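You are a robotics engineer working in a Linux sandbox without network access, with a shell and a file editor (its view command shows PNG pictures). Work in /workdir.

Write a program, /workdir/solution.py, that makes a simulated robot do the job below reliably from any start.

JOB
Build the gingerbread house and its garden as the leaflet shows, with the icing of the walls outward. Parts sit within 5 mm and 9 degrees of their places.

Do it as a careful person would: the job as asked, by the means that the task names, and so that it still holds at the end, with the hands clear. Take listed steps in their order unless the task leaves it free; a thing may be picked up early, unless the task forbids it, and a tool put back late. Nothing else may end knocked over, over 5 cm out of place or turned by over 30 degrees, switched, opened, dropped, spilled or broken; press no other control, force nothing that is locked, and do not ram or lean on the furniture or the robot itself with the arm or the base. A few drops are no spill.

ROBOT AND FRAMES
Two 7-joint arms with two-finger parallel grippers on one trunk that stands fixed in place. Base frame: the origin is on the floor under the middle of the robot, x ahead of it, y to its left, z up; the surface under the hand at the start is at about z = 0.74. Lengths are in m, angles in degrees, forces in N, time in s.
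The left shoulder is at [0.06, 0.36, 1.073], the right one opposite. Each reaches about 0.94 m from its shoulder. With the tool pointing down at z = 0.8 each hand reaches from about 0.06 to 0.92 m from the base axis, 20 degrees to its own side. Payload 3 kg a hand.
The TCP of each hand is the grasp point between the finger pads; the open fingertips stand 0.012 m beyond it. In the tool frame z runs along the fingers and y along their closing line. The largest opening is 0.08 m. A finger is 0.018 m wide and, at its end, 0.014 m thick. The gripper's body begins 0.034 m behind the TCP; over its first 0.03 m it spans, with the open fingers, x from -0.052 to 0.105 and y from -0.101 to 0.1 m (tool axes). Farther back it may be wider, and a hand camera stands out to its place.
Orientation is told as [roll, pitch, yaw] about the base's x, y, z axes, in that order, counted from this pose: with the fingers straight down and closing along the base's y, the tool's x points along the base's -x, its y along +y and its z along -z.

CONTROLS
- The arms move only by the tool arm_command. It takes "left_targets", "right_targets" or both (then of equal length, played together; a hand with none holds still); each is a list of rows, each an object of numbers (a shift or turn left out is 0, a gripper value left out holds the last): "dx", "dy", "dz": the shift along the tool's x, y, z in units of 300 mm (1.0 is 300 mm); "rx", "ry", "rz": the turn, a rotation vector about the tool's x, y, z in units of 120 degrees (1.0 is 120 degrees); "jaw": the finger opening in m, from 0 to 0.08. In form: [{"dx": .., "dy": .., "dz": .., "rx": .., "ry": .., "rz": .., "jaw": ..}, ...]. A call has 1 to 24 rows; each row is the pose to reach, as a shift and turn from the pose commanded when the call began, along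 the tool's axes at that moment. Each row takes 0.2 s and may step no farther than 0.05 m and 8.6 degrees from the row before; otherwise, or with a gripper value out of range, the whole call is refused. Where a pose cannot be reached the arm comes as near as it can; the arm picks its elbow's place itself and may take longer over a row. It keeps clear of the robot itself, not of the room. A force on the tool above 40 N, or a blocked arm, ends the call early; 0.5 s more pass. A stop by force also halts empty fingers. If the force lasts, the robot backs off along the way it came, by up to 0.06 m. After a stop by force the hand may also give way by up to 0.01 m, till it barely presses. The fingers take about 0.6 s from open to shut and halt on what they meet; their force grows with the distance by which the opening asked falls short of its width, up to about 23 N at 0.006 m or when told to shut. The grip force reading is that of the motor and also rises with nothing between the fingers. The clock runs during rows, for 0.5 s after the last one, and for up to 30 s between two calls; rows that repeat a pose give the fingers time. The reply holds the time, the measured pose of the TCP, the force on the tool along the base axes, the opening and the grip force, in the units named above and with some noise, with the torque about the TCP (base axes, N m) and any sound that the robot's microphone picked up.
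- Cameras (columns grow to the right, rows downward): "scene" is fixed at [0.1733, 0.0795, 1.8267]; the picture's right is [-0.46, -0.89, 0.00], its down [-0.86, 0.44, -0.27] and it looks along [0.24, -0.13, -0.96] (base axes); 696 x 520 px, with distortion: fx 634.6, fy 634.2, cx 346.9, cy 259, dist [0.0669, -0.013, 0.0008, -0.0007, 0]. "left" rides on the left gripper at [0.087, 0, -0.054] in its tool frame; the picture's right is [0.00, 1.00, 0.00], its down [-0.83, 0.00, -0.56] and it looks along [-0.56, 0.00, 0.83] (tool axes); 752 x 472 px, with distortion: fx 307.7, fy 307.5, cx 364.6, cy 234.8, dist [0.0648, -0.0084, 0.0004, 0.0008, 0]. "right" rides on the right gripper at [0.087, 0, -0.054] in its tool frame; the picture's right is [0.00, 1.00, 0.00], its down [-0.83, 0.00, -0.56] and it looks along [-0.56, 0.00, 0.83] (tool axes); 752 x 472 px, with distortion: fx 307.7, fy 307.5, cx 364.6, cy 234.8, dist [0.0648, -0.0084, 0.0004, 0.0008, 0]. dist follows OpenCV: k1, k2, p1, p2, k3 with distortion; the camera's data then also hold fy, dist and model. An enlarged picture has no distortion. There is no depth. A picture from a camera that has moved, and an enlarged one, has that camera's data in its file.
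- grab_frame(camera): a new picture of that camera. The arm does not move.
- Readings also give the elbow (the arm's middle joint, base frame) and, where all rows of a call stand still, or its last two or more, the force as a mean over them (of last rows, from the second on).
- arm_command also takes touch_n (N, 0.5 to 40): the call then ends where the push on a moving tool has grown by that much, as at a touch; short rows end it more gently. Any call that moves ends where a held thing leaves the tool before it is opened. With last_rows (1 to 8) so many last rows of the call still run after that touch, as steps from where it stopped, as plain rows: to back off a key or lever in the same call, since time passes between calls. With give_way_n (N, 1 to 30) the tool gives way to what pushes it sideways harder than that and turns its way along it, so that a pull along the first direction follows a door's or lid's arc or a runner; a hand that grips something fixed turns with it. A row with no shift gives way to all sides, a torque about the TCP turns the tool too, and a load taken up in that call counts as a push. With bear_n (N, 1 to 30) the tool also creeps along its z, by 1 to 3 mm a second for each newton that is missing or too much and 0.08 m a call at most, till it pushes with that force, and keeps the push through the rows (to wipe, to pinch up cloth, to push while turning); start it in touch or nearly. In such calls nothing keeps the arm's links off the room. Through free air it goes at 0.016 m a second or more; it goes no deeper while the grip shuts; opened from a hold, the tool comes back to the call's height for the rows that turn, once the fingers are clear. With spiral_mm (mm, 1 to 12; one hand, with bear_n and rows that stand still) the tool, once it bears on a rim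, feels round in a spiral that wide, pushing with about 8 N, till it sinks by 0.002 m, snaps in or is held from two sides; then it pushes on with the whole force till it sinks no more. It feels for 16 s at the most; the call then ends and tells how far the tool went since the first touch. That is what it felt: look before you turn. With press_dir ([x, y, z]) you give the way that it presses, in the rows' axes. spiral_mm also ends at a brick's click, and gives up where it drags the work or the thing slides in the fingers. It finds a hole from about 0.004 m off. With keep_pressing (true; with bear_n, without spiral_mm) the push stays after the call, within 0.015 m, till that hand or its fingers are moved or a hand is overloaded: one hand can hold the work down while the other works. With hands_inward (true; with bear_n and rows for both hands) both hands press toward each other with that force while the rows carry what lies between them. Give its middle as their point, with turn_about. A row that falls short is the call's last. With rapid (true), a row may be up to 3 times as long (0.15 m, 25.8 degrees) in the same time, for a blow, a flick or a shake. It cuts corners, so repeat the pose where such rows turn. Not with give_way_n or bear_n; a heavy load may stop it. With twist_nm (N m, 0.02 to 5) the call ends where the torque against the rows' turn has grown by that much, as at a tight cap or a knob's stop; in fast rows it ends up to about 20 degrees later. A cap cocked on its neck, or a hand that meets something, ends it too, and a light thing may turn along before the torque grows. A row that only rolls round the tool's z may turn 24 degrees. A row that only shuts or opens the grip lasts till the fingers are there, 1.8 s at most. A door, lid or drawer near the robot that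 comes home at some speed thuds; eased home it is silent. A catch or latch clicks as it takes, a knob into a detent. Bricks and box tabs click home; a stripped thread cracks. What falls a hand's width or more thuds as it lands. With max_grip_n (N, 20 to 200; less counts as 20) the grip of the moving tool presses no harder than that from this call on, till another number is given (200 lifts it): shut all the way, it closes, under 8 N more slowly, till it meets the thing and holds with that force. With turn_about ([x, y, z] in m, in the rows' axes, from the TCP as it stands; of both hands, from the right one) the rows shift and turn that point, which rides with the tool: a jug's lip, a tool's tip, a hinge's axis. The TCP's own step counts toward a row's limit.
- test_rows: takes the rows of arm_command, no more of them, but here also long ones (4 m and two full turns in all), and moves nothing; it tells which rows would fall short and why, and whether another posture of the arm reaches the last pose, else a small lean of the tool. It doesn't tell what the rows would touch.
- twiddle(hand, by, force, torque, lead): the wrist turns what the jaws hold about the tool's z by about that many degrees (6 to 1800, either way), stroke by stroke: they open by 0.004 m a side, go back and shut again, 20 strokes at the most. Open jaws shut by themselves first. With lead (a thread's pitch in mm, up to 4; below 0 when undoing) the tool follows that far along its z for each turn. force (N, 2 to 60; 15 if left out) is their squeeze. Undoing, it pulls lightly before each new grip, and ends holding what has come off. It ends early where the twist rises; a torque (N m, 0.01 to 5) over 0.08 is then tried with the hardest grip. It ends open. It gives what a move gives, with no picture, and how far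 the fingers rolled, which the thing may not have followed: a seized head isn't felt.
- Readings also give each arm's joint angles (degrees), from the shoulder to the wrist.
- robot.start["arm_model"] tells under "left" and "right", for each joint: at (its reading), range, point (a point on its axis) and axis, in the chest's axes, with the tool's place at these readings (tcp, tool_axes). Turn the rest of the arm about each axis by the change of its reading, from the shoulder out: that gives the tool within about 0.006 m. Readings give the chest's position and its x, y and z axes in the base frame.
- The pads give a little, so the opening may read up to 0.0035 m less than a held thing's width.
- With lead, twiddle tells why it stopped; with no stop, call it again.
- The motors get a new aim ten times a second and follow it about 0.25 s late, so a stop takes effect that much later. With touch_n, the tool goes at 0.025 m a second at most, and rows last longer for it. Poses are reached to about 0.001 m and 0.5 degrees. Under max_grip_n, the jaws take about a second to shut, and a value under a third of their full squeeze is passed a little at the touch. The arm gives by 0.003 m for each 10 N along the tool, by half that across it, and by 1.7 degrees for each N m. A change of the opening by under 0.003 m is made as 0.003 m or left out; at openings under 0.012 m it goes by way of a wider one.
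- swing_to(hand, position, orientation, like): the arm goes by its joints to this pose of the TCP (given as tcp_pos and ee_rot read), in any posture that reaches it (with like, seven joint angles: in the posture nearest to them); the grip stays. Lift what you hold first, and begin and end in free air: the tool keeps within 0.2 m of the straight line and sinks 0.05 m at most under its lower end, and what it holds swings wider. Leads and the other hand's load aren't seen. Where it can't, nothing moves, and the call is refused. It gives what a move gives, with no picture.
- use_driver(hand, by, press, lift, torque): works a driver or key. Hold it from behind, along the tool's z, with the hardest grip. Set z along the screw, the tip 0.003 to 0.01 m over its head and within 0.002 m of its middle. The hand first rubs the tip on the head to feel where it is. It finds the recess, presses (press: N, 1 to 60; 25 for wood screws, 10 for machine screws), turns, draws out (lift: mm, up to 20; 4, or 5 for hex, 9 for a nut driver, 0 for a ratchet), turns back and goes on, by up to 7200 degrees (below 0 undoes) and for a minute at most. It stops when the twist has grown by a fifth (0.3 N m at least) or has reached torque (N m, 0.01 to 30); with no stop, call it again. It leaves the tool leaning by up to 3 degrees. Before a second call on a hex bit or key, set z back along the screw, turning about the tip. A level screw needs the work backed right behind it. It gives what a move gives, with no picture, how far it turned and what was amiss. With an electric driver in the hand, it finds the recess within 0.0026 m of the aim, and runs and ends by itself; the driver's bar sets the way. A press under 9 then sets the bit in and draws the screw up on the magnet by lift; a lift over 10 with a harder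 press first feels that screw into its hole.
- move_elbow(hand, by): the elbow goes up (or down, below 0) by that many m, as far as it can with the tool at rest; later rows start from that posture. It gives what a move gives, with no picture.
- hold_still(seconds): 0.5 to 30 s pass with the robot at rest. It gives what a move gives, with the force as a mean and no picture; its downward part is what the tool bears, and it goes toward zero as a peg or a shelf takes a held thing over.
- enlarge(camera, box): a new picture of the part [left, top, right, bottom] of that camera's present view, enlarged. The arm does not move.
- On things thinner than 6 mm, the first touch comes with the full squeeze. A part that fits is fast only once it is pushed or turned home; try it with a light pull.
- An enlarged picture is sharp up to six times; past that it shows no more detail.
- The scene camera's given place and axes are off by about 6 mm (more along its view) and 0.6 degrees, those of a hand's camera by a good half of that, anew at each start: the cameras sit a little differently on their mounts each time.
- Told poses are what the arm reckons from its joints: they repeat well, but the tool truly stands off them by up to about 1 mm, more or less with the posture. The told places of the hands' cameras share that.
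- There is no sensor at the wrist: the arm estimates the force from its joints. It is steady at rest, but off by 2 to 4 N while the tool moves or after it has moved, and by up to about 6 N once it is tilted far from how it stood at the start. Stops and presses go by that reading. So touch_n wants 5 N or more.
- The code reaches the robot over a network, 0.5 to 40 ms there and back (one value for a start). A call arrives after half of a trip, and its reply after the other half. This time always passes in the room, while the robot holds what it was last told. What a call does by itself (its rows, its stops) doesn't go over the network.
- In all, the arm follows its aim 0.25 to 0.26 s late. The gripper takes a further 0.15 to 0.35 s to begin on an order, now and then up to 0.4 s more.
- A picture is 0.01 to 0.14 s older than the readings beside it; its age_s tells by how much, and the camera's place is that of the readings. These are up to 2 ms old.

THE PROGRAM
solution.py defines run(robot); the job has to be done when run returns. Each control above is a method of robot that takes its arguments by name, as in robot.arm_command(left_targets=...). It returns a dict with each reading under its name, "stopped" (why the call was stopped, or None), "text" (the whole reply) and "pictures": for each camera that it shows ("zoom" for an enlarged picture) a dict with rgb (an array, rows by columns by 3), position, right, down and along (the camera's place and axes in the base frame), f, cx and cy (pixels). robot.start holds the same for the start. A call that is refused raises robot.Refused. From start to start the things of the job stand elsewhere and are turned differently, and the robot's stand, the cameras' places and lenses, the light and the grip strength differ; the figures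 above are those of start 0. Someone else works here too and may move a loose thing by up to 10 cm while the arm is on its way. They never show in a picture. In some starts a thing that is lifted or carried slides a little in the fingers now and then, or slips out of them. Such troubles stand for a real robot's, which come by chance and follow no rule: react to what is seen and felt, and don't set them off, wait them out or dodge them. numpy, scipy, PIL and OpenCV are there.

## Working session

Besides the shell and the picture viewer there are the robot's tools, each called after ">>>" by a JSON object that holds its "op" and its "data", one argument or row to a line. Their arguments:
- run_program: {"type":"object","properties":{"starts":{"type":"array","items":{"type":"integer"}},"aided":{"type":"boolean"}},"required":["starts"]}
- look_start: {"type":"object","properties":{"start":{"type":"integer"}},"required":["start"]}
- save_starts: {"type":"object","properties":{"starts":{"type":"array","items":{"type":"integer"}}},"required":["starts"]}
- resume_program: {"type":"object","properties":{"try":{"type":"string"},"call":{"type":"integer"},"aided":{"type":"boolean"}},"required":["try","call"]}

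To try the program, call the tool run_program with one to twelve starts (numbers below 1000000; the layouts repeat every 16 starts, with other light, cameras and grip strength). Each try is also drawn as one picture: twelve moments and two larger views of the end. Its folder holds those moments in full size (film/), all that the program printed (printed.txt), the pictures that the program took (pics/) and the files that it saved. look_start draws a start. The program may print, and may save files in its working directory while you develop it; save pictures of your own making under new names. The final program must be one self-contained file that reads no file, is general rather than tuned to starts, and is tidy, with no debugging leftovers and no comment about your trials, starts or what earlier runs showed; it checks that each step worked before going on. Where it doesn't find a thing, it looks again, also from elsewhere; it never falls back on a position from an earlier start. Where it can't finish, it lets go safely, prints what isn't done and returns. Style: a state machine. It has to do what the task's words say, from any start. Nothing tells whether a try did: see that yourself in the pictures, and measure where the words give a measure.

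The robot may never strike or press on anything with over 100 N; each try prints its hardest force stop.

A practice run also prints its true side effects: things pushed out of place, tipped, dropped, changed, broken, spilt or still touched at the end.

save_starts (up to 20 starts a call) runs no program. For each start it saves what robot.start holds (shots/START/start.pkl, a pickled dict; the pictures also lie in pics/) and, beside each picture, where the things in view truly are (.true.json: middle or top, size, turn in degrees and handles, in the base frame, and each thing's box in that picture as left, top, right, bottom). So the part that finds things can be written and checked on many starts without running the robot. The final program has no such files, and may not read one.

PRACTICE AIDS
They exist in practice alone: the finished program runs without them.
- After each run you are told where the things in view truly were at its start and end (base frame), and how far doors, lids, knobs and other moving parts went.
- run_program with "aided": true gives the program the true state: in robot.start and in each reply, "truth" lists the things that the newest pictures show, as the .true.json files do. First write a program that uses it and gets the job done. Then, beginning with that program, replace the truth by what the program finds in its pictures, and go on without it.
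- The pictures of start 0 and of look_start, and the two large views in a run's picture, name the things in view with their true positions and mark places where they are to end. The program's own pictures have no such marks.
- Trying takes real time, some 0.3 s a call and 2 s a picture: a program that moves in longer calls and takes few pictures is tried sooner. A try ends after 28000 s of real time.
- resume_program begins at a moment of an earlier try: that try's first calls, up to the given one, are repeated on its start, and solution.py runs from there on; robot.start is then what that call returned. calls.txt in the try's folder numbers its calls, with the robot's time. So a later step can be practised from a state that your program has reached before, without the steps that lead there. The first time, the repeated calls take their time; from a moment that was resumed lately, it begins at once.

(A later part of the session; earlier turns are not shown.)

>>> {"op": "run_program", "data": {
  "starts": [172,180,181,182,183,184,185,186,187,188,189]
}}

```text
start 172: the program ran to its end; ended at 1318 s after 806 calls; force stops 0; side effects: none; picture: runs/076_start172/film.png
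truly, at the start (base frame, m): iced house base middle [0.615, -0.01, 0.75], turned -85.0 degrees; back gable middle [0.687, 0.32, 0.798], turned -91.0 degrees; front gable middle [0.631, 0.237, 0.798], turned -91.0 degrees; side wall middle [0.577, 0.332, 0.781], turned -91.0 degrees; side wall middle [0.576, 0.226, 0.781], turned -91.0 degrees; lower tree half middle [0.522, 0.333, 0.783], turned -91.0 degrees; gingerbread fence middle [0.467, 0.333, 0.767], turned -91.0 degrees; lower tree half middle [0.521, 0.227, 0.783], turned -91.0 degrees; gingerbread fence middle [0.466, 0.227, 0.767], turned -91.0 degrees; upper tree half middle [0.686, 0.208, 0.782], turned -91.0 degrees; roof panel middle [0.648, -0.351, 0.769], turned 4.0 degrees; candy cane middle [0.529, -0.248, 0.782], turned -90.0 degrees; upper tree half middle [0.632, 0.349, 0.782], turned -91.0 degrees; roof panel middle [0.747, -0.378, 0.767], turned 5.0 degrees; candy cane middle [0.529, -0.384, 0.782], turned -90.0 degrees; sugar stick middle [0.577, -0.315, 0.765], turned -90.0 degrees
truly, at the end (base frame, m): iced house base middle [0.615, -0.01, 0.75], turned -85.0 degrees; back gable middle [0.691, -0.004, 0.8], turned 94.0 degrees; front gable middle [0.598, -0.011, 0.8], turned -85.0 degrees; side wall middle [0.641, 0.034, 0.783], turned -175.0 degrees; lower tree half middle [0.65, 0.101, 0.785], turned 95.0 degrees; gingerbread fence middle [0.517, 0.08, 0.769], turned -86.0 degrees; lower tree half middle [0.667, -0.115, 0.785], turned -85.0 degrees; gingerbread fence middle [0.532, -0.115, 0.769], turned -86.0 degrees; upper tree half middle [0.668, -0.116, 0.798], turned -175.0 degrees; roof panel middle [0.641, 0.029, 0.844], turned 94.0 degrees; candy cane middle [0.569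, -0.09, 0.784], turned -84.0 degrees; upper tree half middle [0.649, 0.101, 0.798], turned 5.0 degrees; roof panel middle [0.647, -0.044, 0.844], turned 94.0 degrees; candy cane middle [0.557, 0.061, 0.784], turned 95.0 degrees; sugar stick middle [0.644, -0.008, 0.861], turned -176.0 degrees; red gumdrop middle [0.527, -0.039, 0.764], turned 17.0 degrees
lollipop, verify: the part does not sit in its place

start 180: the program ran to its end; ended at 1445 s after 850 calls; force stops 0; side effects: none; picture: runs/076_start180/film.png
truly, at the start (base frame, m): iced house base middle [0.487, 0.037, 0.75], turned -94.0 degrees; back gable middle [0.555, 0.367, 0.798], turned -90.0 degrees; front gable middle [0.5, 0.283, 0.798], turned -90.0 degrees; side wall middle [0.445, 0.378, 0.781], turned -90.0 degrees; side wall middle [0.445, 0.272, 0.781], turned -90.0 degrees; lower tree half middle [0.39, 0.378, 0.783], turned -90.0 degrees; gingerbread fence middle [0.335, 0.378, 0.767], turned -90.0 degrees; lower tree half middle [0.39, 0.272, 0.783], turned -90.0 degrees; gingerbread fence middle [0.335, 0.272, 0.767], turned -90.0 degrees; upper tree half middle [0.555, 0.255, 0.782], turned -90.0 degrees; roof panel middle [0.517, -0.213, 0.769], turned -90.0 degrees; candy cane middle [0.379, -0.198, 0.782], turned -90.0 degrees; upper tree half middle [0.5, 0.395, 0.782], turned -90.0 degrees; roof panel middle [0.581, -0.334, 0.769], turned 12.0 degrees; candy cane middle [0.379, -0.334, 0.782], turned -90.0 degrees; sugar stick middle [0.427, -0.265, 0.765], turned -90.0 degrees
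truly, at the end (base frame, m): iced house base middle [0.487, 0.037, 0.75], turned -94.0 degrees; back gable middle [0.563, 0.031, 0.8], turned 86.0 degrees; front gable middle [0.47, 0.038, 0.8], turned -94.0 degrees; side wall middle [0.514, -0.007, 0.783], turned -4.0 degrees; lower tree half middle [0.538, 0.142, 0.785], turned 86.0 degrees; gingerbread fence middle [0.405, 0.141, 0.769], turned -94.0 degrees; lower tree half middle [0.523, -0.073, 0.785], turned -94.0 degrees; gingerbread fence middle [0.39, -0.054, 0.769], turned -94.0 degrees; upper tree half middle [0.522, -0.074, 0.798], turned 176.0 degrees; roof panel middle [0.514, -0.002, 0.844], turned -94.0 degrees; candy cane middle [0.43, -0.034, 0.784], turned -94.0 degrees; upper tree half middle [0.538, 0.142, 0.798], turned -4.0 degrees; roof panel middle [0.521, 0.071, 0.844], turned 86.0 degrees; candy cane middle [0.441, 0.116, 0.784], turned 86.0 degrees; sugar stick middle [0.518, 0.034, 0.861], turned 176.0 degrees; red gumdrop middle [0.397, 0.023, 0.764], turned -169.0 degrees
candy cane, pick: the right hand was held up
red gumdrop, carry: the right arm was stopped: stopped (right hand): the held thing left the tool; the commanded pose is now the measured one
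fence, seat: the part was held up 10 mm over its place

start 181: the program ran to its end; ended at 1297 s after 777 calls; force stops 0; side effects: none; picture: runs/076_start181/film.png
truly, at the start (base frame, m): iced house base middle [0.42, 0.025, 0.75], turned 178.0 degrees; back gable middle [0.552, 0.348, 0.798], turned -97.0 degrees; front gable middle [0.487, 0.272, 0.798], turned -97.0 degrees; side wall middle [0.444, 0.373, 0.781], turned -97.0 degrees; side wall middle [0.431, 0.268, 0.781], turned -97.0 degrees; lower tree half middle [0.39, 0.381, 0.783], turned -97.0 degrees; gingerbread fence middle [0.335, 0.388, 0.767], turned -97.0 degrees; lower tree half middle [0.376, 0.275, 0.783], turned -97.0 degrees; gingerbread fence middle [0.322, 0.283, 0.767], turned -97.0 degrees; upper tree half middle [0.538, 0.237, 0.782], turned -97.0 degrees; roof panel middle [0.535, -0.164, 0.769], turned -85.0 degrees; candy cane middle [0.379, -0.198, 0.782], turned -90.0 degrees; upper tree half middle [0.501, 0.383, 0.782], turned -97.0 degrees; roof panel middle [0.54, -0.317, 0.769], turned 28.0 degrees; candy cane middle [0.379, -0.334, 0.782], turned -90.0 degrees; sugar stick middle [0.316, -0.112, 0.747], turned -31.0 degrees
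truly, at the end (base frame, m): iced house base middle [0.42, 0.025, 0.75], turned 178.0 degrees; back gable middle [0.418, -0.051, 0.8], turned -2.0 degrees; front gable middle [0.421, 0.042, 0.8], turned 178.0 degrees; side wall middle [0.46, -0.007, 0.783], turned 88.0 degrees; side wall middle [0.377, -0.003, 0.783], turned -92.0 degrees; lower tree half middle [0.526, -0.022, 0.785], turned -2.0 degrees; gingerbread fence middle [0.521, 0.112, 0.769], turned 178.0 degrees; lower tree half middle [0.311, -0.015, 0.785], turned -2.0 degrees; gingerbread fence middle [0.325, 0.118, 0.769], turned 178.0 degrees; upper tree half middle [0.31, -0.014, 0.798], turned -92.0 degrees; roof panel middle [0.383, -0.003, 0.844], turned -2.0 degrees; candy cane middle [0.497, 0.075, 0.784], turned 0.0 degrees; upper tree half middle [0.526, -0.022, 0.798], turned -92.0 degrees; roof panel middle [0.456, -0.006, 0.844], turned -2.0 degrees; candy cane middle [0.346, 0.08, 0.784], turned 178.0 degrees; sugar stick middle [0.419, -0.006, 0.861], turned 88.0 degrees

start 182: the program ran to its end; ended at 1365 s after 818 calls; force stops 0; side effects: none; picture: runs/076_start182/film.png
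truly, at the start (base frame, m): iced house base middle [0.584, -0.016, 0.75], turned -91.0 degrees; back gable middle [0.654, 0.319, 0.798], turned -88.0 degrees; front gable middle [0.602, 0.233, 0.798], turned -88.0 degrees; side wall middle [0.544, 0.326, 0.781], turned -88.0 degrees; side wall middle [0.548, 0.22, 0.781], turned -88.0 degrees; lower tree half middle [0.489, 0.324, 0.783], turned -88.0 degrees; gingerbread fence middle [0.434, 0.322, 0.767], turned -88.0 degrees; lower tree half middle [0.493, 0.218, 0.783], turned -88.0 degrees; gingerbread fence middle [0.438, 0.216, 0.767], turned -88.0 degrees; upper tree half middle [0.658, 0.207, 0.782], turned -88.0 degrees; roof panel middle [0.616, -0.272, 0.769], turned -89.0 degrees; candy cane middle [0.477, -0.259, 0.782], turned -89.0 degrees; upper tree half middle [0.598, 0.345, 0.782], turned -88.0 degrees; roof panel middle [0.663, -0.387, 0.769], turned 150.0 degrees; candy cane middle [0.479, -0.395, 0.782], turned -89.0 degrees; sugar stick middle [0.526, -0.325, 0.765], turned -89.0 degrees
truly, at the end (base frame, m): iced house base middle [0.584, -0.016, 0.75], turned -91.0 degrees; back gable middle [0.66, -0.018, 0.8], turned 89.0 degrees; front gable middle [0.568, -0.016, 0.8], turned -91.0 degrees; side wall middle [0.615, 0.025, 0.783], turned 179.0 degrees; side wall middle [0.613, -0.059, 0.783], turned -1.0 degrees; lower tree half middle [0.629, 0.09, 0.785], turned 89.0 degrees; gingerbread fence middle [0.497, 0.083, 0.769], turned -91.0 degrees; lower tree half middle [0.626, -0.125, 0.785], turned -91.0 degrees; gingerbread fence middle [0.492, -0.113, 0.769], turned -91.0 degrees; upper tree half middle [0.625, -0.125, 0.798], turned 179.0 degrees; roof panel middle [0.614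, 0.02, 0.844], turned -91.0 degrees; candy cane middle [0.531, -0.091, 0.784], turned -91.0 degrees; upper tree half middle [0.628, 0.09, 0.798], turned -1.0 degrees; roof panel middle [0.613, -0.054, 0.844], turned -91.0 degrees; candy cane middle [0.534, 0.06, 0.784], turned 89.0 degrees; sugar stick middle [0.613, -0.017, 0.861], turned -1.0 degrees
lollipop: no longer in its place
lollipop, verify: the part does not sit in its place

start 183: the program ran to its end; ended at 1702 s after 1034 calls; force stops 0; side effects: none; picture: runs/076_start183/film.png
truly, at the start (base frame, m): iced house base middle [0.471, -0.118, 0.75], turned -89.0 degrees; back gable middle [0.55, 0.206, 0.798], turned -94.0 degrees; front gable middle [0.488, 0.126, 0.798], turned -94.0 degrees; side wall middle [0.441, 0.225, 0.781], turned -94.0 degrees; side wall middle [0.433, 0.119, 0.781], turned -94.0 degrees; lower tree half middle [0.386, 0.229, 0.783], turned -94.0 degrees; gingerbread fence middle [0.331, 0.234, 0.767], turned -94.0 degrees; lower tree half middle [0.378, 0.124, 0.783], turned -94.0 degrees; gingerbread fence middle [0.323, 0.128, 0.767], turned -94.0 degrees; upper tree half middle [0.541, 0.094, 0.782], turned -94.0 degrees; roof panel middle [0.514, -0.376, 0.769], turned -92.0 degrees; candy cane middle [0.376, -0.357, 0.782], turned -92.0 degrees; upper tree half middle [0.497, 0.238, 0.782], turned -94.0 degrees; roof panel middle [0.586, -0.504, 0.768], turned -116.0 degrees; candy cane middle [0.372, -0.493, 0.782], turned -92.0 degrees; sugar stick middle [0.422, -0.425, 0.765], turned -92.0 degrees
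truly, at the end (base frame, m): iced house base middle [0.471, -0.118, 0.75], turned -89.0 degrees; back gable middle [0.547, -0.117, 0.8], turned 91.0 degrees; front gable middle [0.454, -0.118, 0.8], turned -89.0 degrees; side wall middle [0.5, -0.076, 0.783], turned -179.0 degrees; side wall middle [0.501, -0.159, 0.783], turned 0.0 degrees; lower tree half middle [0.513, -0.01, 0.785], turned -89.0 degrees; gingerbread fence middle [0.379, -0.021, 0.769], turned -90.0 degrees; lower tree half middle [0.515, -0.225, 0.785], turned -89.0 degrees; gingerbread fence middle [0.381, -0.216, 0.769], turned -89.0 degrees; upper tree half middle [0.514, -0.225, 0.798], turned -179.0 degrees; roof panel middle [0.501, -0.154, 0.844], turned -89.0 degrees; candy cane middle [0.42, -0.194, 0.784], turned -89.0 degrees; upper tree half middle [0.512, -0.01, 0.798], turned -179.0 degrees; roof panel middle [0.501, -0.08, 0.844], turned -89.0 degrees; candy cane middle [0.418, -0.043, 0.784], turned 89.0 degrees; sugar stick middle [0.5, -0.117, 0.861], turned -179.0 degrees
upper tree half, seat: the part was held up 12 mm over its place
lollipop: no longer in its place
lollipop: no longer in its place

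start 184: the program ran to its end; ended at 1253 s after 782 calls; force stops 0; side effects: none; picture: runs/076_start184/film.png
truly, at the start (base frame, m): iced house base middle [0.577, 0.043, 0.75], turned 18.0 degrees; back gable middle [0.698, 0.363, 0.798], turned -90.0 degrees; front gable middle [0.642, 0.279, 0.798], turned -90.0 degrees; side wall middle [0.588, 0.375, 0.781], turned -90.0 degrees; side wall middle [0.587, 0.269, 0.781], turned -90.0 degrees; lower tree half middle [0.533, 0.375, 0.783], turned -90.0 degrees; gingerbread fence middle [0.478, 0.375, 0.767], turned -90.0 degrees; lower tree half middle [0.532, 0.269, 0.783], turned -90.0 degrees; gingerbread fence middle [0.477, 0.269, 0.767], turned -90.0 degrees; upper tree half middle [0.697, 0.251, 0.782], turned -90.0 degrees; roof panel middle [0.669, -0.215, 0.769], turned -90.0 degrees; candy cane middle [0.531, -0.201, 0.782], turned -90.0 degrees; upper tree half middle [0.643, 0.391, 0.782], turned -90.0 degrees; roof panel middle [0.676, -0.335, 0.769], turned 25.0 degrees; candy cane middle [0.531, -0.337, 0.782], turned -90.0 degrees; sugar stick middle [0.596, -0.131, 0.747], turned -1.0 degrees
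truly, at the end (base frame, m): iced house base middle [0.577, 0.043, 0.75], turned 18.0 degrees; back gable middle [0.554, 0.115, 0.8], turned -163.0 degrees; front gable middle [0.581, 0.028, 0.8], turned 17.0 degrees; side wall middle [0.528, 0.058, 0.783], turned -72.0 degrees; lower tree half middle [0.461, 0.052, 0.785], turned -162.0 degrees; gingerbread fence middle [0.51, -0.073, 0.769], turned 18.0 degrees; gingerbread fence middle [0.697, -0.013, 0.769], turned 17.0 degrees; candy cane middle [0.52, -0.03, 0.784], turned -161.0 degrees; upper tree half middle [0.461, 0.051, 0.798], turned -72.0 degrees; roof panel middle [0.532, 0.06, 0.844], turned -163.0 degrees; candy cane middle [0.665, 0.016, 0.784], turned 16.0 degrees; sugar stick middle [0.567, 0.072, 0.861], turned -73.0 degrees; red gumdrop middle [0.572, -0.012, 0.764], turned -163.0 degrees; green gumdrop middle [0.583, -0.049, 0.764], turned -2.0 degrees; red gumdrop middle [0.623, -0.037, 0.764], turned 163.0 degrees; green gumdrop middle [0.612, -0.001, 0.764], turned 3.0 degrees
lower tree half, seat: the left hand was held up
lollipop, seat: the part was held up 14 mm over its place
lollipop, seat: the part was held up 14 mm over its place

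start 185: the program ran to its end; ended at 1243 s after 743 calls; force stops 0; side effects: none; picture: runs/076_start185/film.png
truly, at the start (base frame, m): iced house base middle [0.425, -0.02, 0.75], turned 14.0 degrees; back gable middle [0.546, 0.319, 0.798], turned -89.0 degrees; front gable middle [0.493, 0.233, 0.798], turned -89.0 degrees; side wall middle [0.435, 0.327, 0.781], turned -89.0 degrees; side wall middle [0.438, 0.221, 0.781], turned -89.0 degrees; lower tree half middle [0.38, 0.325, 0.783], turned -89.0 degrees; gingerbread fence middle [0.325, 0.324, 0.767], turned -89.0 degrees; lower tree half middle [0.383, 0.219, 0.783], turned -89.0 degrees; gingerbread fence middle [0.328, 0.218, 0.767], turned -89.0 degrees; upper tree half middle [0.548, 0.207, 0.782], turned -89.0 degrees; roof panel middle [0.51, -0.274, 0.769], turned -92.0 degrees; candy cane middle [0.373, -0.255, 0.782], turned -92.0 degrees; upper tree half middle [0.49, 0.345, 0.782], turned -89.0 degrees; roof panel middle [0.527, -0.395, 0.769], turned 14.0 degrees; candy cane middle [0.369, -0.391, 0.782], turned -92.0 degrees; sugar stick middle [0.419, -0.323, 0.765], turned -92.0 degrees
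truly, at the end (base frame, m): iced house base middle [0.425, -0.02, 0.75], turned 14.0 degrees; back gable middle [0.407, 0.054, 0.8], turned -166.0 degrees; front gable middle [0.429, -0.036, 0.8], turned 14.0 degrees; side wall middle [0.377, -0.001, 0.783], turned -76.0 degrees; side wall middle [0.459, 0.019, 0.783], turned 104.0 degrees; lower tree half middle [0.31, -0.003, 0.785], turned 14.0 degrees; gingerbread fence middle [0.351, -0.13, 0.769], turned 14.0 degrees; lower tree half middle [0.519, 0.048, 0.785], turned 14.0 degrees; gingerbread fence middle [0.542, -0.085, 0.769], turned 14.0 degrees; upper tree half middle [0.52, 0.047, 0.798], turned -76.0 degrees; roof panel middle [0.383, 0.001, 0.844], turned 14.0 degrees; candy cane middle [0.364, -0.088, 0.784], turned -167.0 degrees; upper tree half middle [0.31, -0.003, 0.798], turned -76.0 degrees; roof panel middle [0.454, 0.017, 0.844], turned 14.0 degrees; candy cane middle [0.511, -0.053, 0.784], turned 14.0 degrees; sugar stick middle [0.418, 0.009, 0.861], turned -76.0 degrees

start 186: the program ran to its end; ended at 1234 s after 684 calls; force stops 0; side effects: none; picture: runs/076_start186/film.png
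truly, at the start (base frame, m): iced house base middle [0.515, 0.03, 0.75], turned -90.0 degrees; back gable middle [0.605, 0.367, 0.798], turned -90.0 degrees; front gable middle [0.55, 0.283, 0.798], turned -90.0 degrees; side wall middle [0.495, 0.378, 0.781], turned -90.0 degrees; side wall middle [0.495, 0.272, 0.781], turned -90.0 degrees; lower tree half middle [0.44, 0.378, 0.783], turned -90.0 degrees; gingerbread fence middle [0.385, 0.378, 0.767], turned -90.0 degrees; lower tree half middle [0.44, 0.272, 0.783], turned -90.0 degrees; gingerbread fence middle [0.385, 0.272, 0.767], turned -90.0 degrees; upper tree half middle [0.605, 0.255, 0.782], turned -90.0 degrees; roof panel middle [0.567, -0.213, 0.769], turned -90.0 degrees; candy cane middle [0.429, -0.199, 0.782], turned -90.0 degrees; upper tree half middle [0.55, 0.395, 0.782], turned -90.0 degrees; roof panel middle [0.585, -0.322, 0.769], turned -123.0 degrees; candy cane middle [0.429, -0.335, 0.782], turned -90.0 degrees; sugar stick middle [0.477, -0.265, 0.765], turned -90.0 degrees
truly, at the end (base frame, m): iced house base middle [0.515, 0.03, 0.75], turned -90.0 degrees; back gable middle [0.591, 0.03, 0.8], turned 90.0 degrees; front gable middle [0.499, 0.03, 0.8], turned -90.0 degrees; side wall middle [0.545, 0.071, 0.783], turned -180.0 degrees; lower tree half middle [0.559, 0.138, 0.785], turned 90.0 degrees; lower tree half middle [0.559, -0.078, 0.785], turned -90.0 degrees; upper tree half middle [0.558, -0.079, 0.798], turned 180.0 degrees; roof panel middle [0.545, -0.007, 0.844], turned -90.0 degrees; candy cane middle [0.429, -0.199, 0.782], turned -90.0 degrees; upper tree half middle [0.558, 0.139, 0.798], turned 0.0 degrees; roof panel middle [0.544, 0.067, 0.844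], turned -90.0 degrees; candy cane middle [0.429, -0.335, 0.782], turned -90.0 degrees; sugar stick middle [0.546, 0.03, 0.861], turned 0.0 degrees; red gumdrop middle [0.51, -0.355, 0.768], turned 106.0 degrees; green gumdrop middle [0.366, -0.108, 0.75], turned -142.0 degrees; red gumdrop middle [0.46, -0.13, 0.75], turned -95.0 degrees
lollipop, plan: no grip would bring the lollipop to a free place
lollipop, plan: no grip would bring the lollipop to a free place
lollipop, plan: no grip would bring the lollipop to a free place
lollipop, plan: no grip would bring the lollipop to a free place
lollipop, plan: no grip would bring the lollipop to a free place
Not done: lollipop
Not done: candy cane
Not done: candy cane
Not done: red gumdrop
Not done: green gumdrop
Not done: green gumdrop
Not done: red gumdrop
Not done: fence
Not done: fence

start 187: the program ran to its end; ended at 1561 s after 953 calls; force stops 0; side effects: none; picture: runs/076_start187/film.png
truly, at the start (base frame, m): iced house base middle [0.567, -0.053, 0.75], turned 91.0 degrees; back gable middle [0.655, 0.267, 0.798], turned -90.0 degrees; front gable middle [0.6, 0.183, 0.798], turned -90.0 degrees; side wall middle [0.545, 0.278, 0.781], turned -90.0 degrees; side wall middle [0.545, 0.172, 0.781], turned -90.0 degrees; lower tree half middle [0.49, 0.278, 0.783], turned -90.0 degrees; gingerbread fence middle [0.435, 0.278, 0.767], turned -90.0 degrees; lower tree half middle [0.49, 0.172, 0.783], turned -90.0 degrees; gingerbread fence middle [0.435, 0.172, 0.767], turned -90.0 degrees; upper tree half middle [0.655, 0.155, 0.782], turned -90.0 degrees; roof panel middle [0.625, -0.291, 0.769], turned 144.0 degrees; candy cane middle [0.476, -0.306, 0.782], turned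 -92.0 degrees; upper tree half middle [0.6, 0.295, 0.782], turned -90.0 degrees; roof panel middle [0.611, -0.428, 0.769], turned -91.0 degrees; candy cane middle [0.473, -0.442, 0.782], turned -91.0 degrees; sugar stick middle [0.522, -0.374, 0.765], turned -91.0 degrees
truly, at the end (base frame, m): iced house base middle [0.567, -0.053, 0.75], turned 91.0 degrees; back gable middle [0.491, -0.055, 0.8], turned -89.0 degrees; front gable middle [0.584, -0.053, 0.8], turned 91.0 degrees; side wall middle [0.538, -0.095, 0.783], turned 1.0 degrees; lower tree half middle [0.525, -0.161, 0.785], turned -89.0 degrees; gingerbread fence middle [0.659, -0.149, 0.769], turned 91.0 degrees; lower tree half middle [0.521, 0.054, 0.785], turned -89.0 degrees; gingerbread fence middle [0.656, 0.046, 0.769], turned 91.0 degrees; upper tree half middle [0.521, 0.054, 0.798], turned -179.0 degrees; roof panel middle [0.536, -0.017, 0.844], turned -89.0 degrees; candy cane middle [0.617, 0.024, 0.784], turned 92.0 degrees; upper tree half middle [0.526, -0.161, 0.798], turned -179.0 degrees; roof panel middle [0.539, -0.091, 0.844], turned -89.0 degrees; candy cane middle [0.621, -0.128, 0.784], turned -89.0 degrees; sugar stick middle [0.539, -0.054, 0.861], turned 1.0 degrees; red gumdrop middle [0.619, -0.072, 0.764], turned 97.0 degrees
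candy cane: no longer in its place
lollipop: no longer in its place

start 188: the program ran to its end; ended at 1437 s after 868 calls; force stops 0; side effects: none; picture: runs/076_start188/film.png
truly, at the start (base frame, m): iced house base middle [0.615, -0.01, 0.75], turned -85.0 degrees; back gable middle [0.687, 0.32, 0.798], turned -91.0 degrees; front gable middle [0.631, 0.237, 0.798], turned -91.0 degrees; side wall middle [0.577, 0.332, 0.781], turned -91.0 degrees; side wall middle [0.576, 0.226, 0.781], turned -91.0 degrees; lower tree half middle [0.522, 0.333, 0.783], turned -91.0 degrees; gingerbread fence middle [0.467, 0.333, 0.767], turned -91.0 degrees; lower tree half middle [0.521, 0.227, 0.783], turned -91.0 degrees; gingerbread fence middle [0.466, 0.227, 0.767], turned -91.0 degrees; upper tree half middle [0.686, 0.208, 0.782], turned -91.0 degrees; roof panel middle [0.648, -0.351, 0.769], turned 4.0 degrees; candy cane middle [0.529, -0.248, 0.782], turned -90.0 degrees; upper tree half middle [0.632, 0.349, 0.782], turned -91.0 degrees; roof panel middle [0.747, -0.378, 0.767], turned 5.0 degrees; candy cane middle [0.529, -0.384, 0.782], turned -90.0 degrees; sugar stick middle [0.577, -0.315, 0.765], turned -90.0 degrees
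truly, at the end (base frame, m): iced house base middle [0.615, -0.01, 0.75], turned -85.0 degrees; back gable middle [0.691, -0.004, 0.8], turned 95.0 degrees; front gable middle [0.598, -0.011, 0.8], turned -85.0 degrees; side wall middle [0.641, 0.034, 0.783], turned -175.0 degrees; lower tree half middle [0.65, 0.1, 0.785], turned 95.0 degrees; gingerbread fence middle [0.518, 0.08, 0.769], turned -85.0 degrees; lower tree half middle [0.667, -0.114, 0.785], turned -85.0 degrees; gingerbread fence middle [0.532, -0.115, 0.769], turned -85.0 degrees; upper tree half middle [0.667, -0.115, 0.798], turned -175.0 degrees; roof panel middle [0.641, 0.029, 0.844], turned 95.0 degrees; candy cane middle [0.569, -0.09, 0.784], turned -86.0 degrees; upper tree half middle [0.649, 0.1, 0.798], turned 5.0 degrees; roof panel middle [0.648, -0.044, 0.844], turned 95.0 degrees; candy cane middle [0.557, 0.061, 0.784], turned 94.0 degrees; sugar stick middle [0.647, -0.007, 0.861], turned 5.0 degrees; red gumdrop middle [0.527, -0.038, 0.764], turned 27.0 degrees
lollipop: no longer in its place
lollipop, verify: the part does not sit in its place
lollipop: no longer in its place

start 189: the program ran to its end; ended at 1440 s after 885 calls; force stops 0; side effects: none; picture: runs/076_start189/film.png
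truly, at the start (base frame, m): iced house base middle [0.565, 0.08, 0.75], turned -90.0 degrees; back gable middle [0.647, 0.416, 0.798], turned -96.0 degrees; front gable middle [0.584, 0.338, 0.798], turned -96.0 degrees; side wall middle [0.539, 0.438, 0.781], turned -96.0 degrees; side wall middle [0.528, 0.333, 0.781], turned -96.0 degrees; lower tree half middle [0.484, 0.444, 0.783], turned -96.0 degrees; gingerbread fence middle [0.43, 0.449, 0.767], turned -96.0 degrees; lower tree half middle [0.474, 0.338, 0.783], turned -96.0 degrees; gingerbread fence middle [0.419, 0.344, 0.767], turned -96.0 degrees; upper tree half middle [0.636, 0.304, 0.782], turned -96.0 degrees; roof panel middle [0.597, -0.147, 0.769], turned 90.0 degrees; candy cane middle [0.459, -0.154, 0.782], turned -92.0 degrees; upper tree half middle [0.596, 0.449, 0.782], turned -96.0 degrees; roof panel middle [0.614, -0.295, 0.769], turned 0.0 degrees; candy cane middle [0.455, -0.29, 0.782], turned -91.0 degrees; sugar stick middle [0.505, -0.222, 0.765], turned -92.0 degrees
truly, at the end (base frame, m): iced house base middle [0.565, 0.08, 0.75], turned -90.0 degrees; back gable middle [0.64, 0.08, 0.8], turned 90.0 degrees; front gable middle [0.549, 0.08, 0.8], turned -90.0 degrees; side wall middle [0.595, 0.123, 0.783], turned 180.0 degrees; lower tree half middle [0.609, 0.188, 0.785], turned 90.0 degrees; gingerbread fence middle [0.474, 0.178, 0.769], turned -90.0 degrees; lower tree half middle [0.609, -0.028, 0.785], turned -90.0 degrees; gingerbread fence middle [0.475, -0.018, 0.769], turned -90.0 degrees; upper tree half middle [0.609, -0.029, 0.798], turned -180.0 degrees; roof panel middle [0.594, 0.117, 0.844], turned 90.0 degrees; candy cane middle [0.513, 0.006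, 0.784], turned -90.0 degrees; upper tree half middle [0.608, 0.189, 0.798], turned 0.0 degrees; roof panel middle [0.594, 0.044, 0.844], turned 90.0 degrees; candy cane middle [0.513, 0.156, 0.784], turned 90.0 degrees; sugar stick middle [0.596, 0.08, 0.861], turned 0.0 degrees; red gumdrop middle [0.476, 0.059, 0.764], turned 134.0 degrees
lollipop, verify: the part does not sit in its place
fence, seat: the part was held up 8 mm over its place
```

```bash
cd /workdir; d=runs/076_start186; cat $d/printed.txt; ls $d; ls $d/pics | grep png | tail -30; tail -60 $d/calls.txt | cut -c1-150; cat dev/callpics.py | head -30
```

```text
lollipop, plan: no grip would bring the lollipop to a free place
lollipop, plan: no grip would bring the lollipop to a free place
lollipop, plan: no grip would bring the lollipop to a free place
lollipop, plan: no grip would bring the lollipop to a free place
lollipop, plan: no grip would bring the lollipop to a free place
Not done: lollipop
Not done: candy cane
Not done: candy cane
Not done: red gumdrop
Not done: green gumdrop
Not done: green gumdrop
Not done: red gumdrop
Not done: fence
Not done: fence
calls.txt
film
film.png
pics
printed.txt
solution.py
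577_right.png
581_right.png
585_zoom.png
590_zoom.png
599_zoom.png
614_right.png
618_right.png
621_right.png
625_zoom.png
629_zoom.png
634_zoom.png
647_right.png
651_right.png
656_right.png
660_zoom.png
664_zoom.png
670_zoom.png
683_right.png
687_right.png
691_right.png
695_zoom.png
698_zoom.png
704_zoom.png
707_zoom.png
713_zoom.png
717_zoom.png
723_zoom.png
726_zoom.png
732_zoom.png
735_zoom.png
625 1122.7 s arm_command
626 1124.0 s arm_command
627 1125.6 s swing_to
628 1126.6 s hold_still
629 1126.7 s grab_frame
630 1129.4 s swing_to
631 1131.9 s swing_to
632 1132.9 s hold_still
633 1132.9 s grab_frame
634 1136.6 s swing_to
635 1140.1 s swing_to
636 1141.1 s hold_still
637 1141.1 s grab_frame
638 1146.6 s swing_to
639 1148.9 s swing_to
640 1149.9 s hold_still
641 1149.9 s enlarge
642 1153.7 s swing_to
643 1154.7 s hold_still
644 1154.7 s enlarge
645 1160.9 s arm_command
646 1162.2 s arm_command
647 1163.5 s arm_command
648 1166.9 s swing_to
649 1167.9 s hold_still
650 1167.9 s enlarge
651 1171.8 s swing_to
652 1172.8 s hold_still
653 1172.8 s enlarge
654 1178.4 s arm_command
655 1179.7 s arm_command
656 1181.0 s arm_command
657 1184.4 s swing_to
658 1185.4 s hold_still
659 1185.4 s enlarge
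660 1189.3 s swing_to
661 1190.3 s hold_still
662 1190.3 s enlarge
663 1195.7 s arm_command
664 1197.0 s arm_command
665 1198.3 s arm_command
666 1201.5 s swing_to
667 1202.5 s hold_still
668 1202.5 s enlarge
669 1206.4 s swing_to
670 1207.4 s hold_still
671 1207.4 s enlarge
672 1212.2 s arm_command
673 1213.6 s arm_command
674 1214.9 s arm_command
675 1218.2 s swing_to
676 1219.2 s hold_still
677 1219.2 s enlarge
678 1223.1 s swing_to
679 1224.1 s hold_still
680 1224.1 s enlarge
681 1229.0 s arm_command
682 1230.3 s arm_command
683 1231.6 s arm_command
684 1234.5 s swing_to
"""callpics.py RUN call call ... : the raw pictures taken at (or just after) those calls"""
from show import *
d=glob.glob(f'/workdir/runs/*{sys.argv[1]}')[-1]
calls=[l.split() for l in open(d+'/calls.txt') if l[0].isdigit()]
ns=[int(l[0]) for l in calls if l[3] in('grab_frame','enlarge')]
fs=sorted((g for g in glob.glob(d+'/pics/*.png') if '/000_' not in g),key=lambda g:int(os.path.basename(g).split('_')[0]))
ims=[]
for a in sys.argv[2:]:
    k=int(np.searchsorted(ns,int(a))); im=cv2.resize(cv2.imread(fs[k]),(500,314)); cv2.putText(im,str(ns[k])+os.path.basename(fs[k]),(4,16),0,.55,(0,255,255),2); ims.append(im)
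while len(ims)%3: ims.append(0*ims[0])
cv2.imwrite('/workdir/pics/a.png',np.vstack([np.hstack(ims[i:i+3]) for i in range(0,len(ims),3)]))
```

View /workdir/runs/076_start186/film.png

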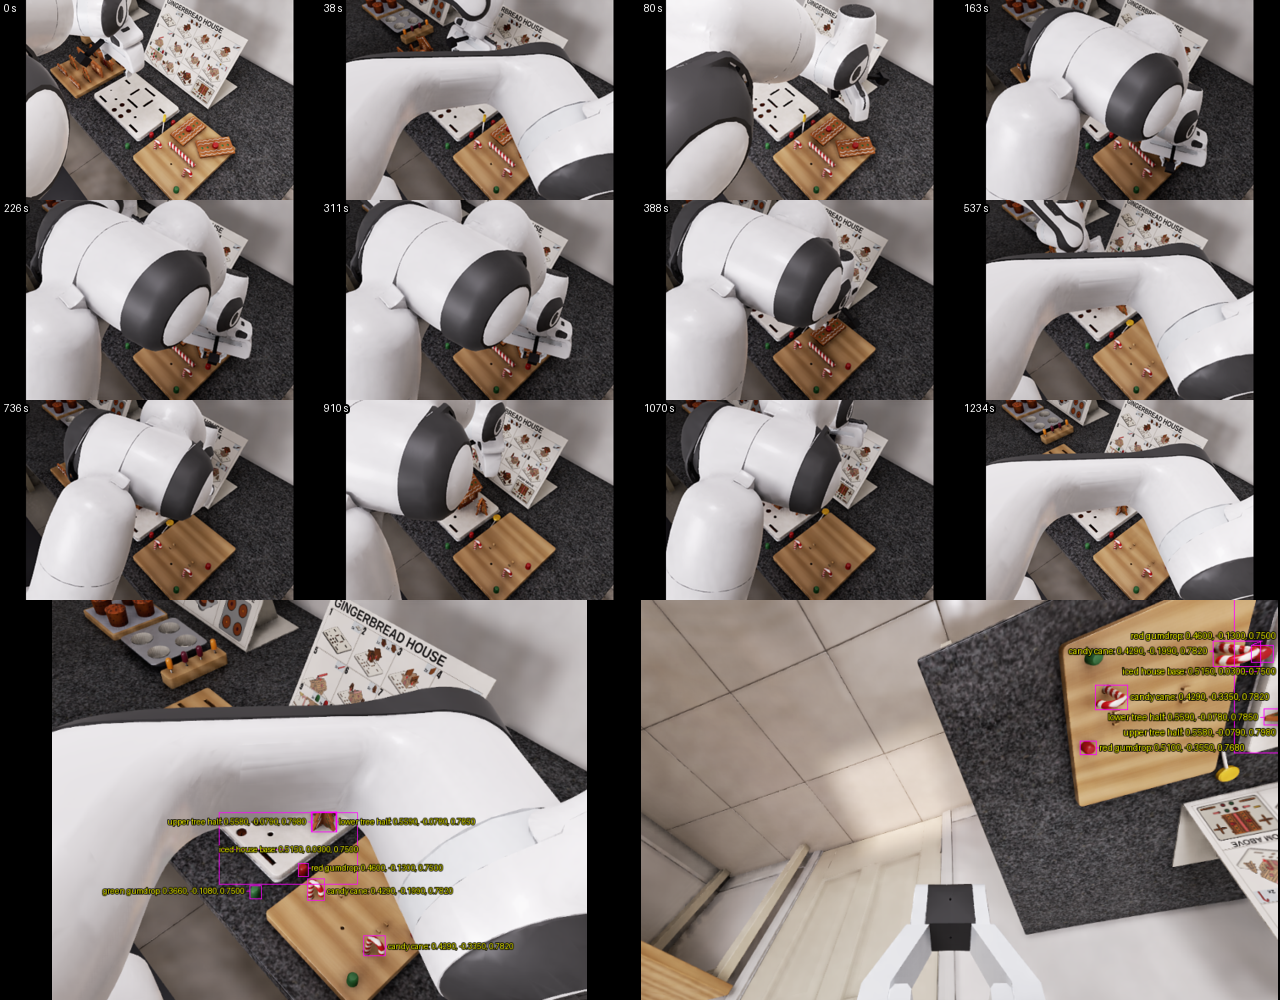

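```bash
cd /workdir/dev; d=../runs/076_start186; grep -n "grab_frame\|enlarge" $d/calls.txt | awk '{print $1,$2,$4}' | cut -d: -f2 | tail -48 | tr '\n' ';'; python callpics.py 076_start186 530 545 555 565 575 585 595 605 615 629 641 644 650 677 680
```

```text
427 704.8 grab_frame;431 712.8 grab_frame;435 730.0 enlarge;439 735.9 enlarge;444 749.8 enlarge;458 773.5 grab_frame;462 779.8 grab_frame;466 788.0 grab_frame;470 804.7 enlarge;473 809.4 enlarge;479 827.2 enlarge;491 846.2 grab_frame;494 850.1 grab_frame;498 857.7 grab_frame;501 865.0 enlarge;505 872.0 enlarge;510 883.1 enlarge;523 905.2 grab_frame;527 911.5 grab_frame;531 919.6 grab_frame;535 936.9 enlarge;540 945.3 enlarge;548 966.8 enlarge;563 992.6 grab_frame;567 998.7 grab_frame;570 1001.9 grab_frame;573 1017.6 enlarge;577 1023.7 enlarge;582 1034.4 enlarge;595 1056.8 grab_frame;599 1063.0 grab_frame;603 1071.2 grab_frame;607 1088.3 enlarge;611 1094.4 enlarge;617 1108.8 enlarge;629 1126.7 grab_frame;633 1132.9 grab_frame;637 1141.1 grab_frame;641 1149.9 enlarge;644 1154.7 enlarge;650 1167.9 enlarge;653 1172.8 enlarge;659 1185.4 enlarge;662 1190.3 enlarge;668 1202.5 enlarge;671 1207.4 enlarge;677 1219.2 enlarge;680 1224.1 enlarge;
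```

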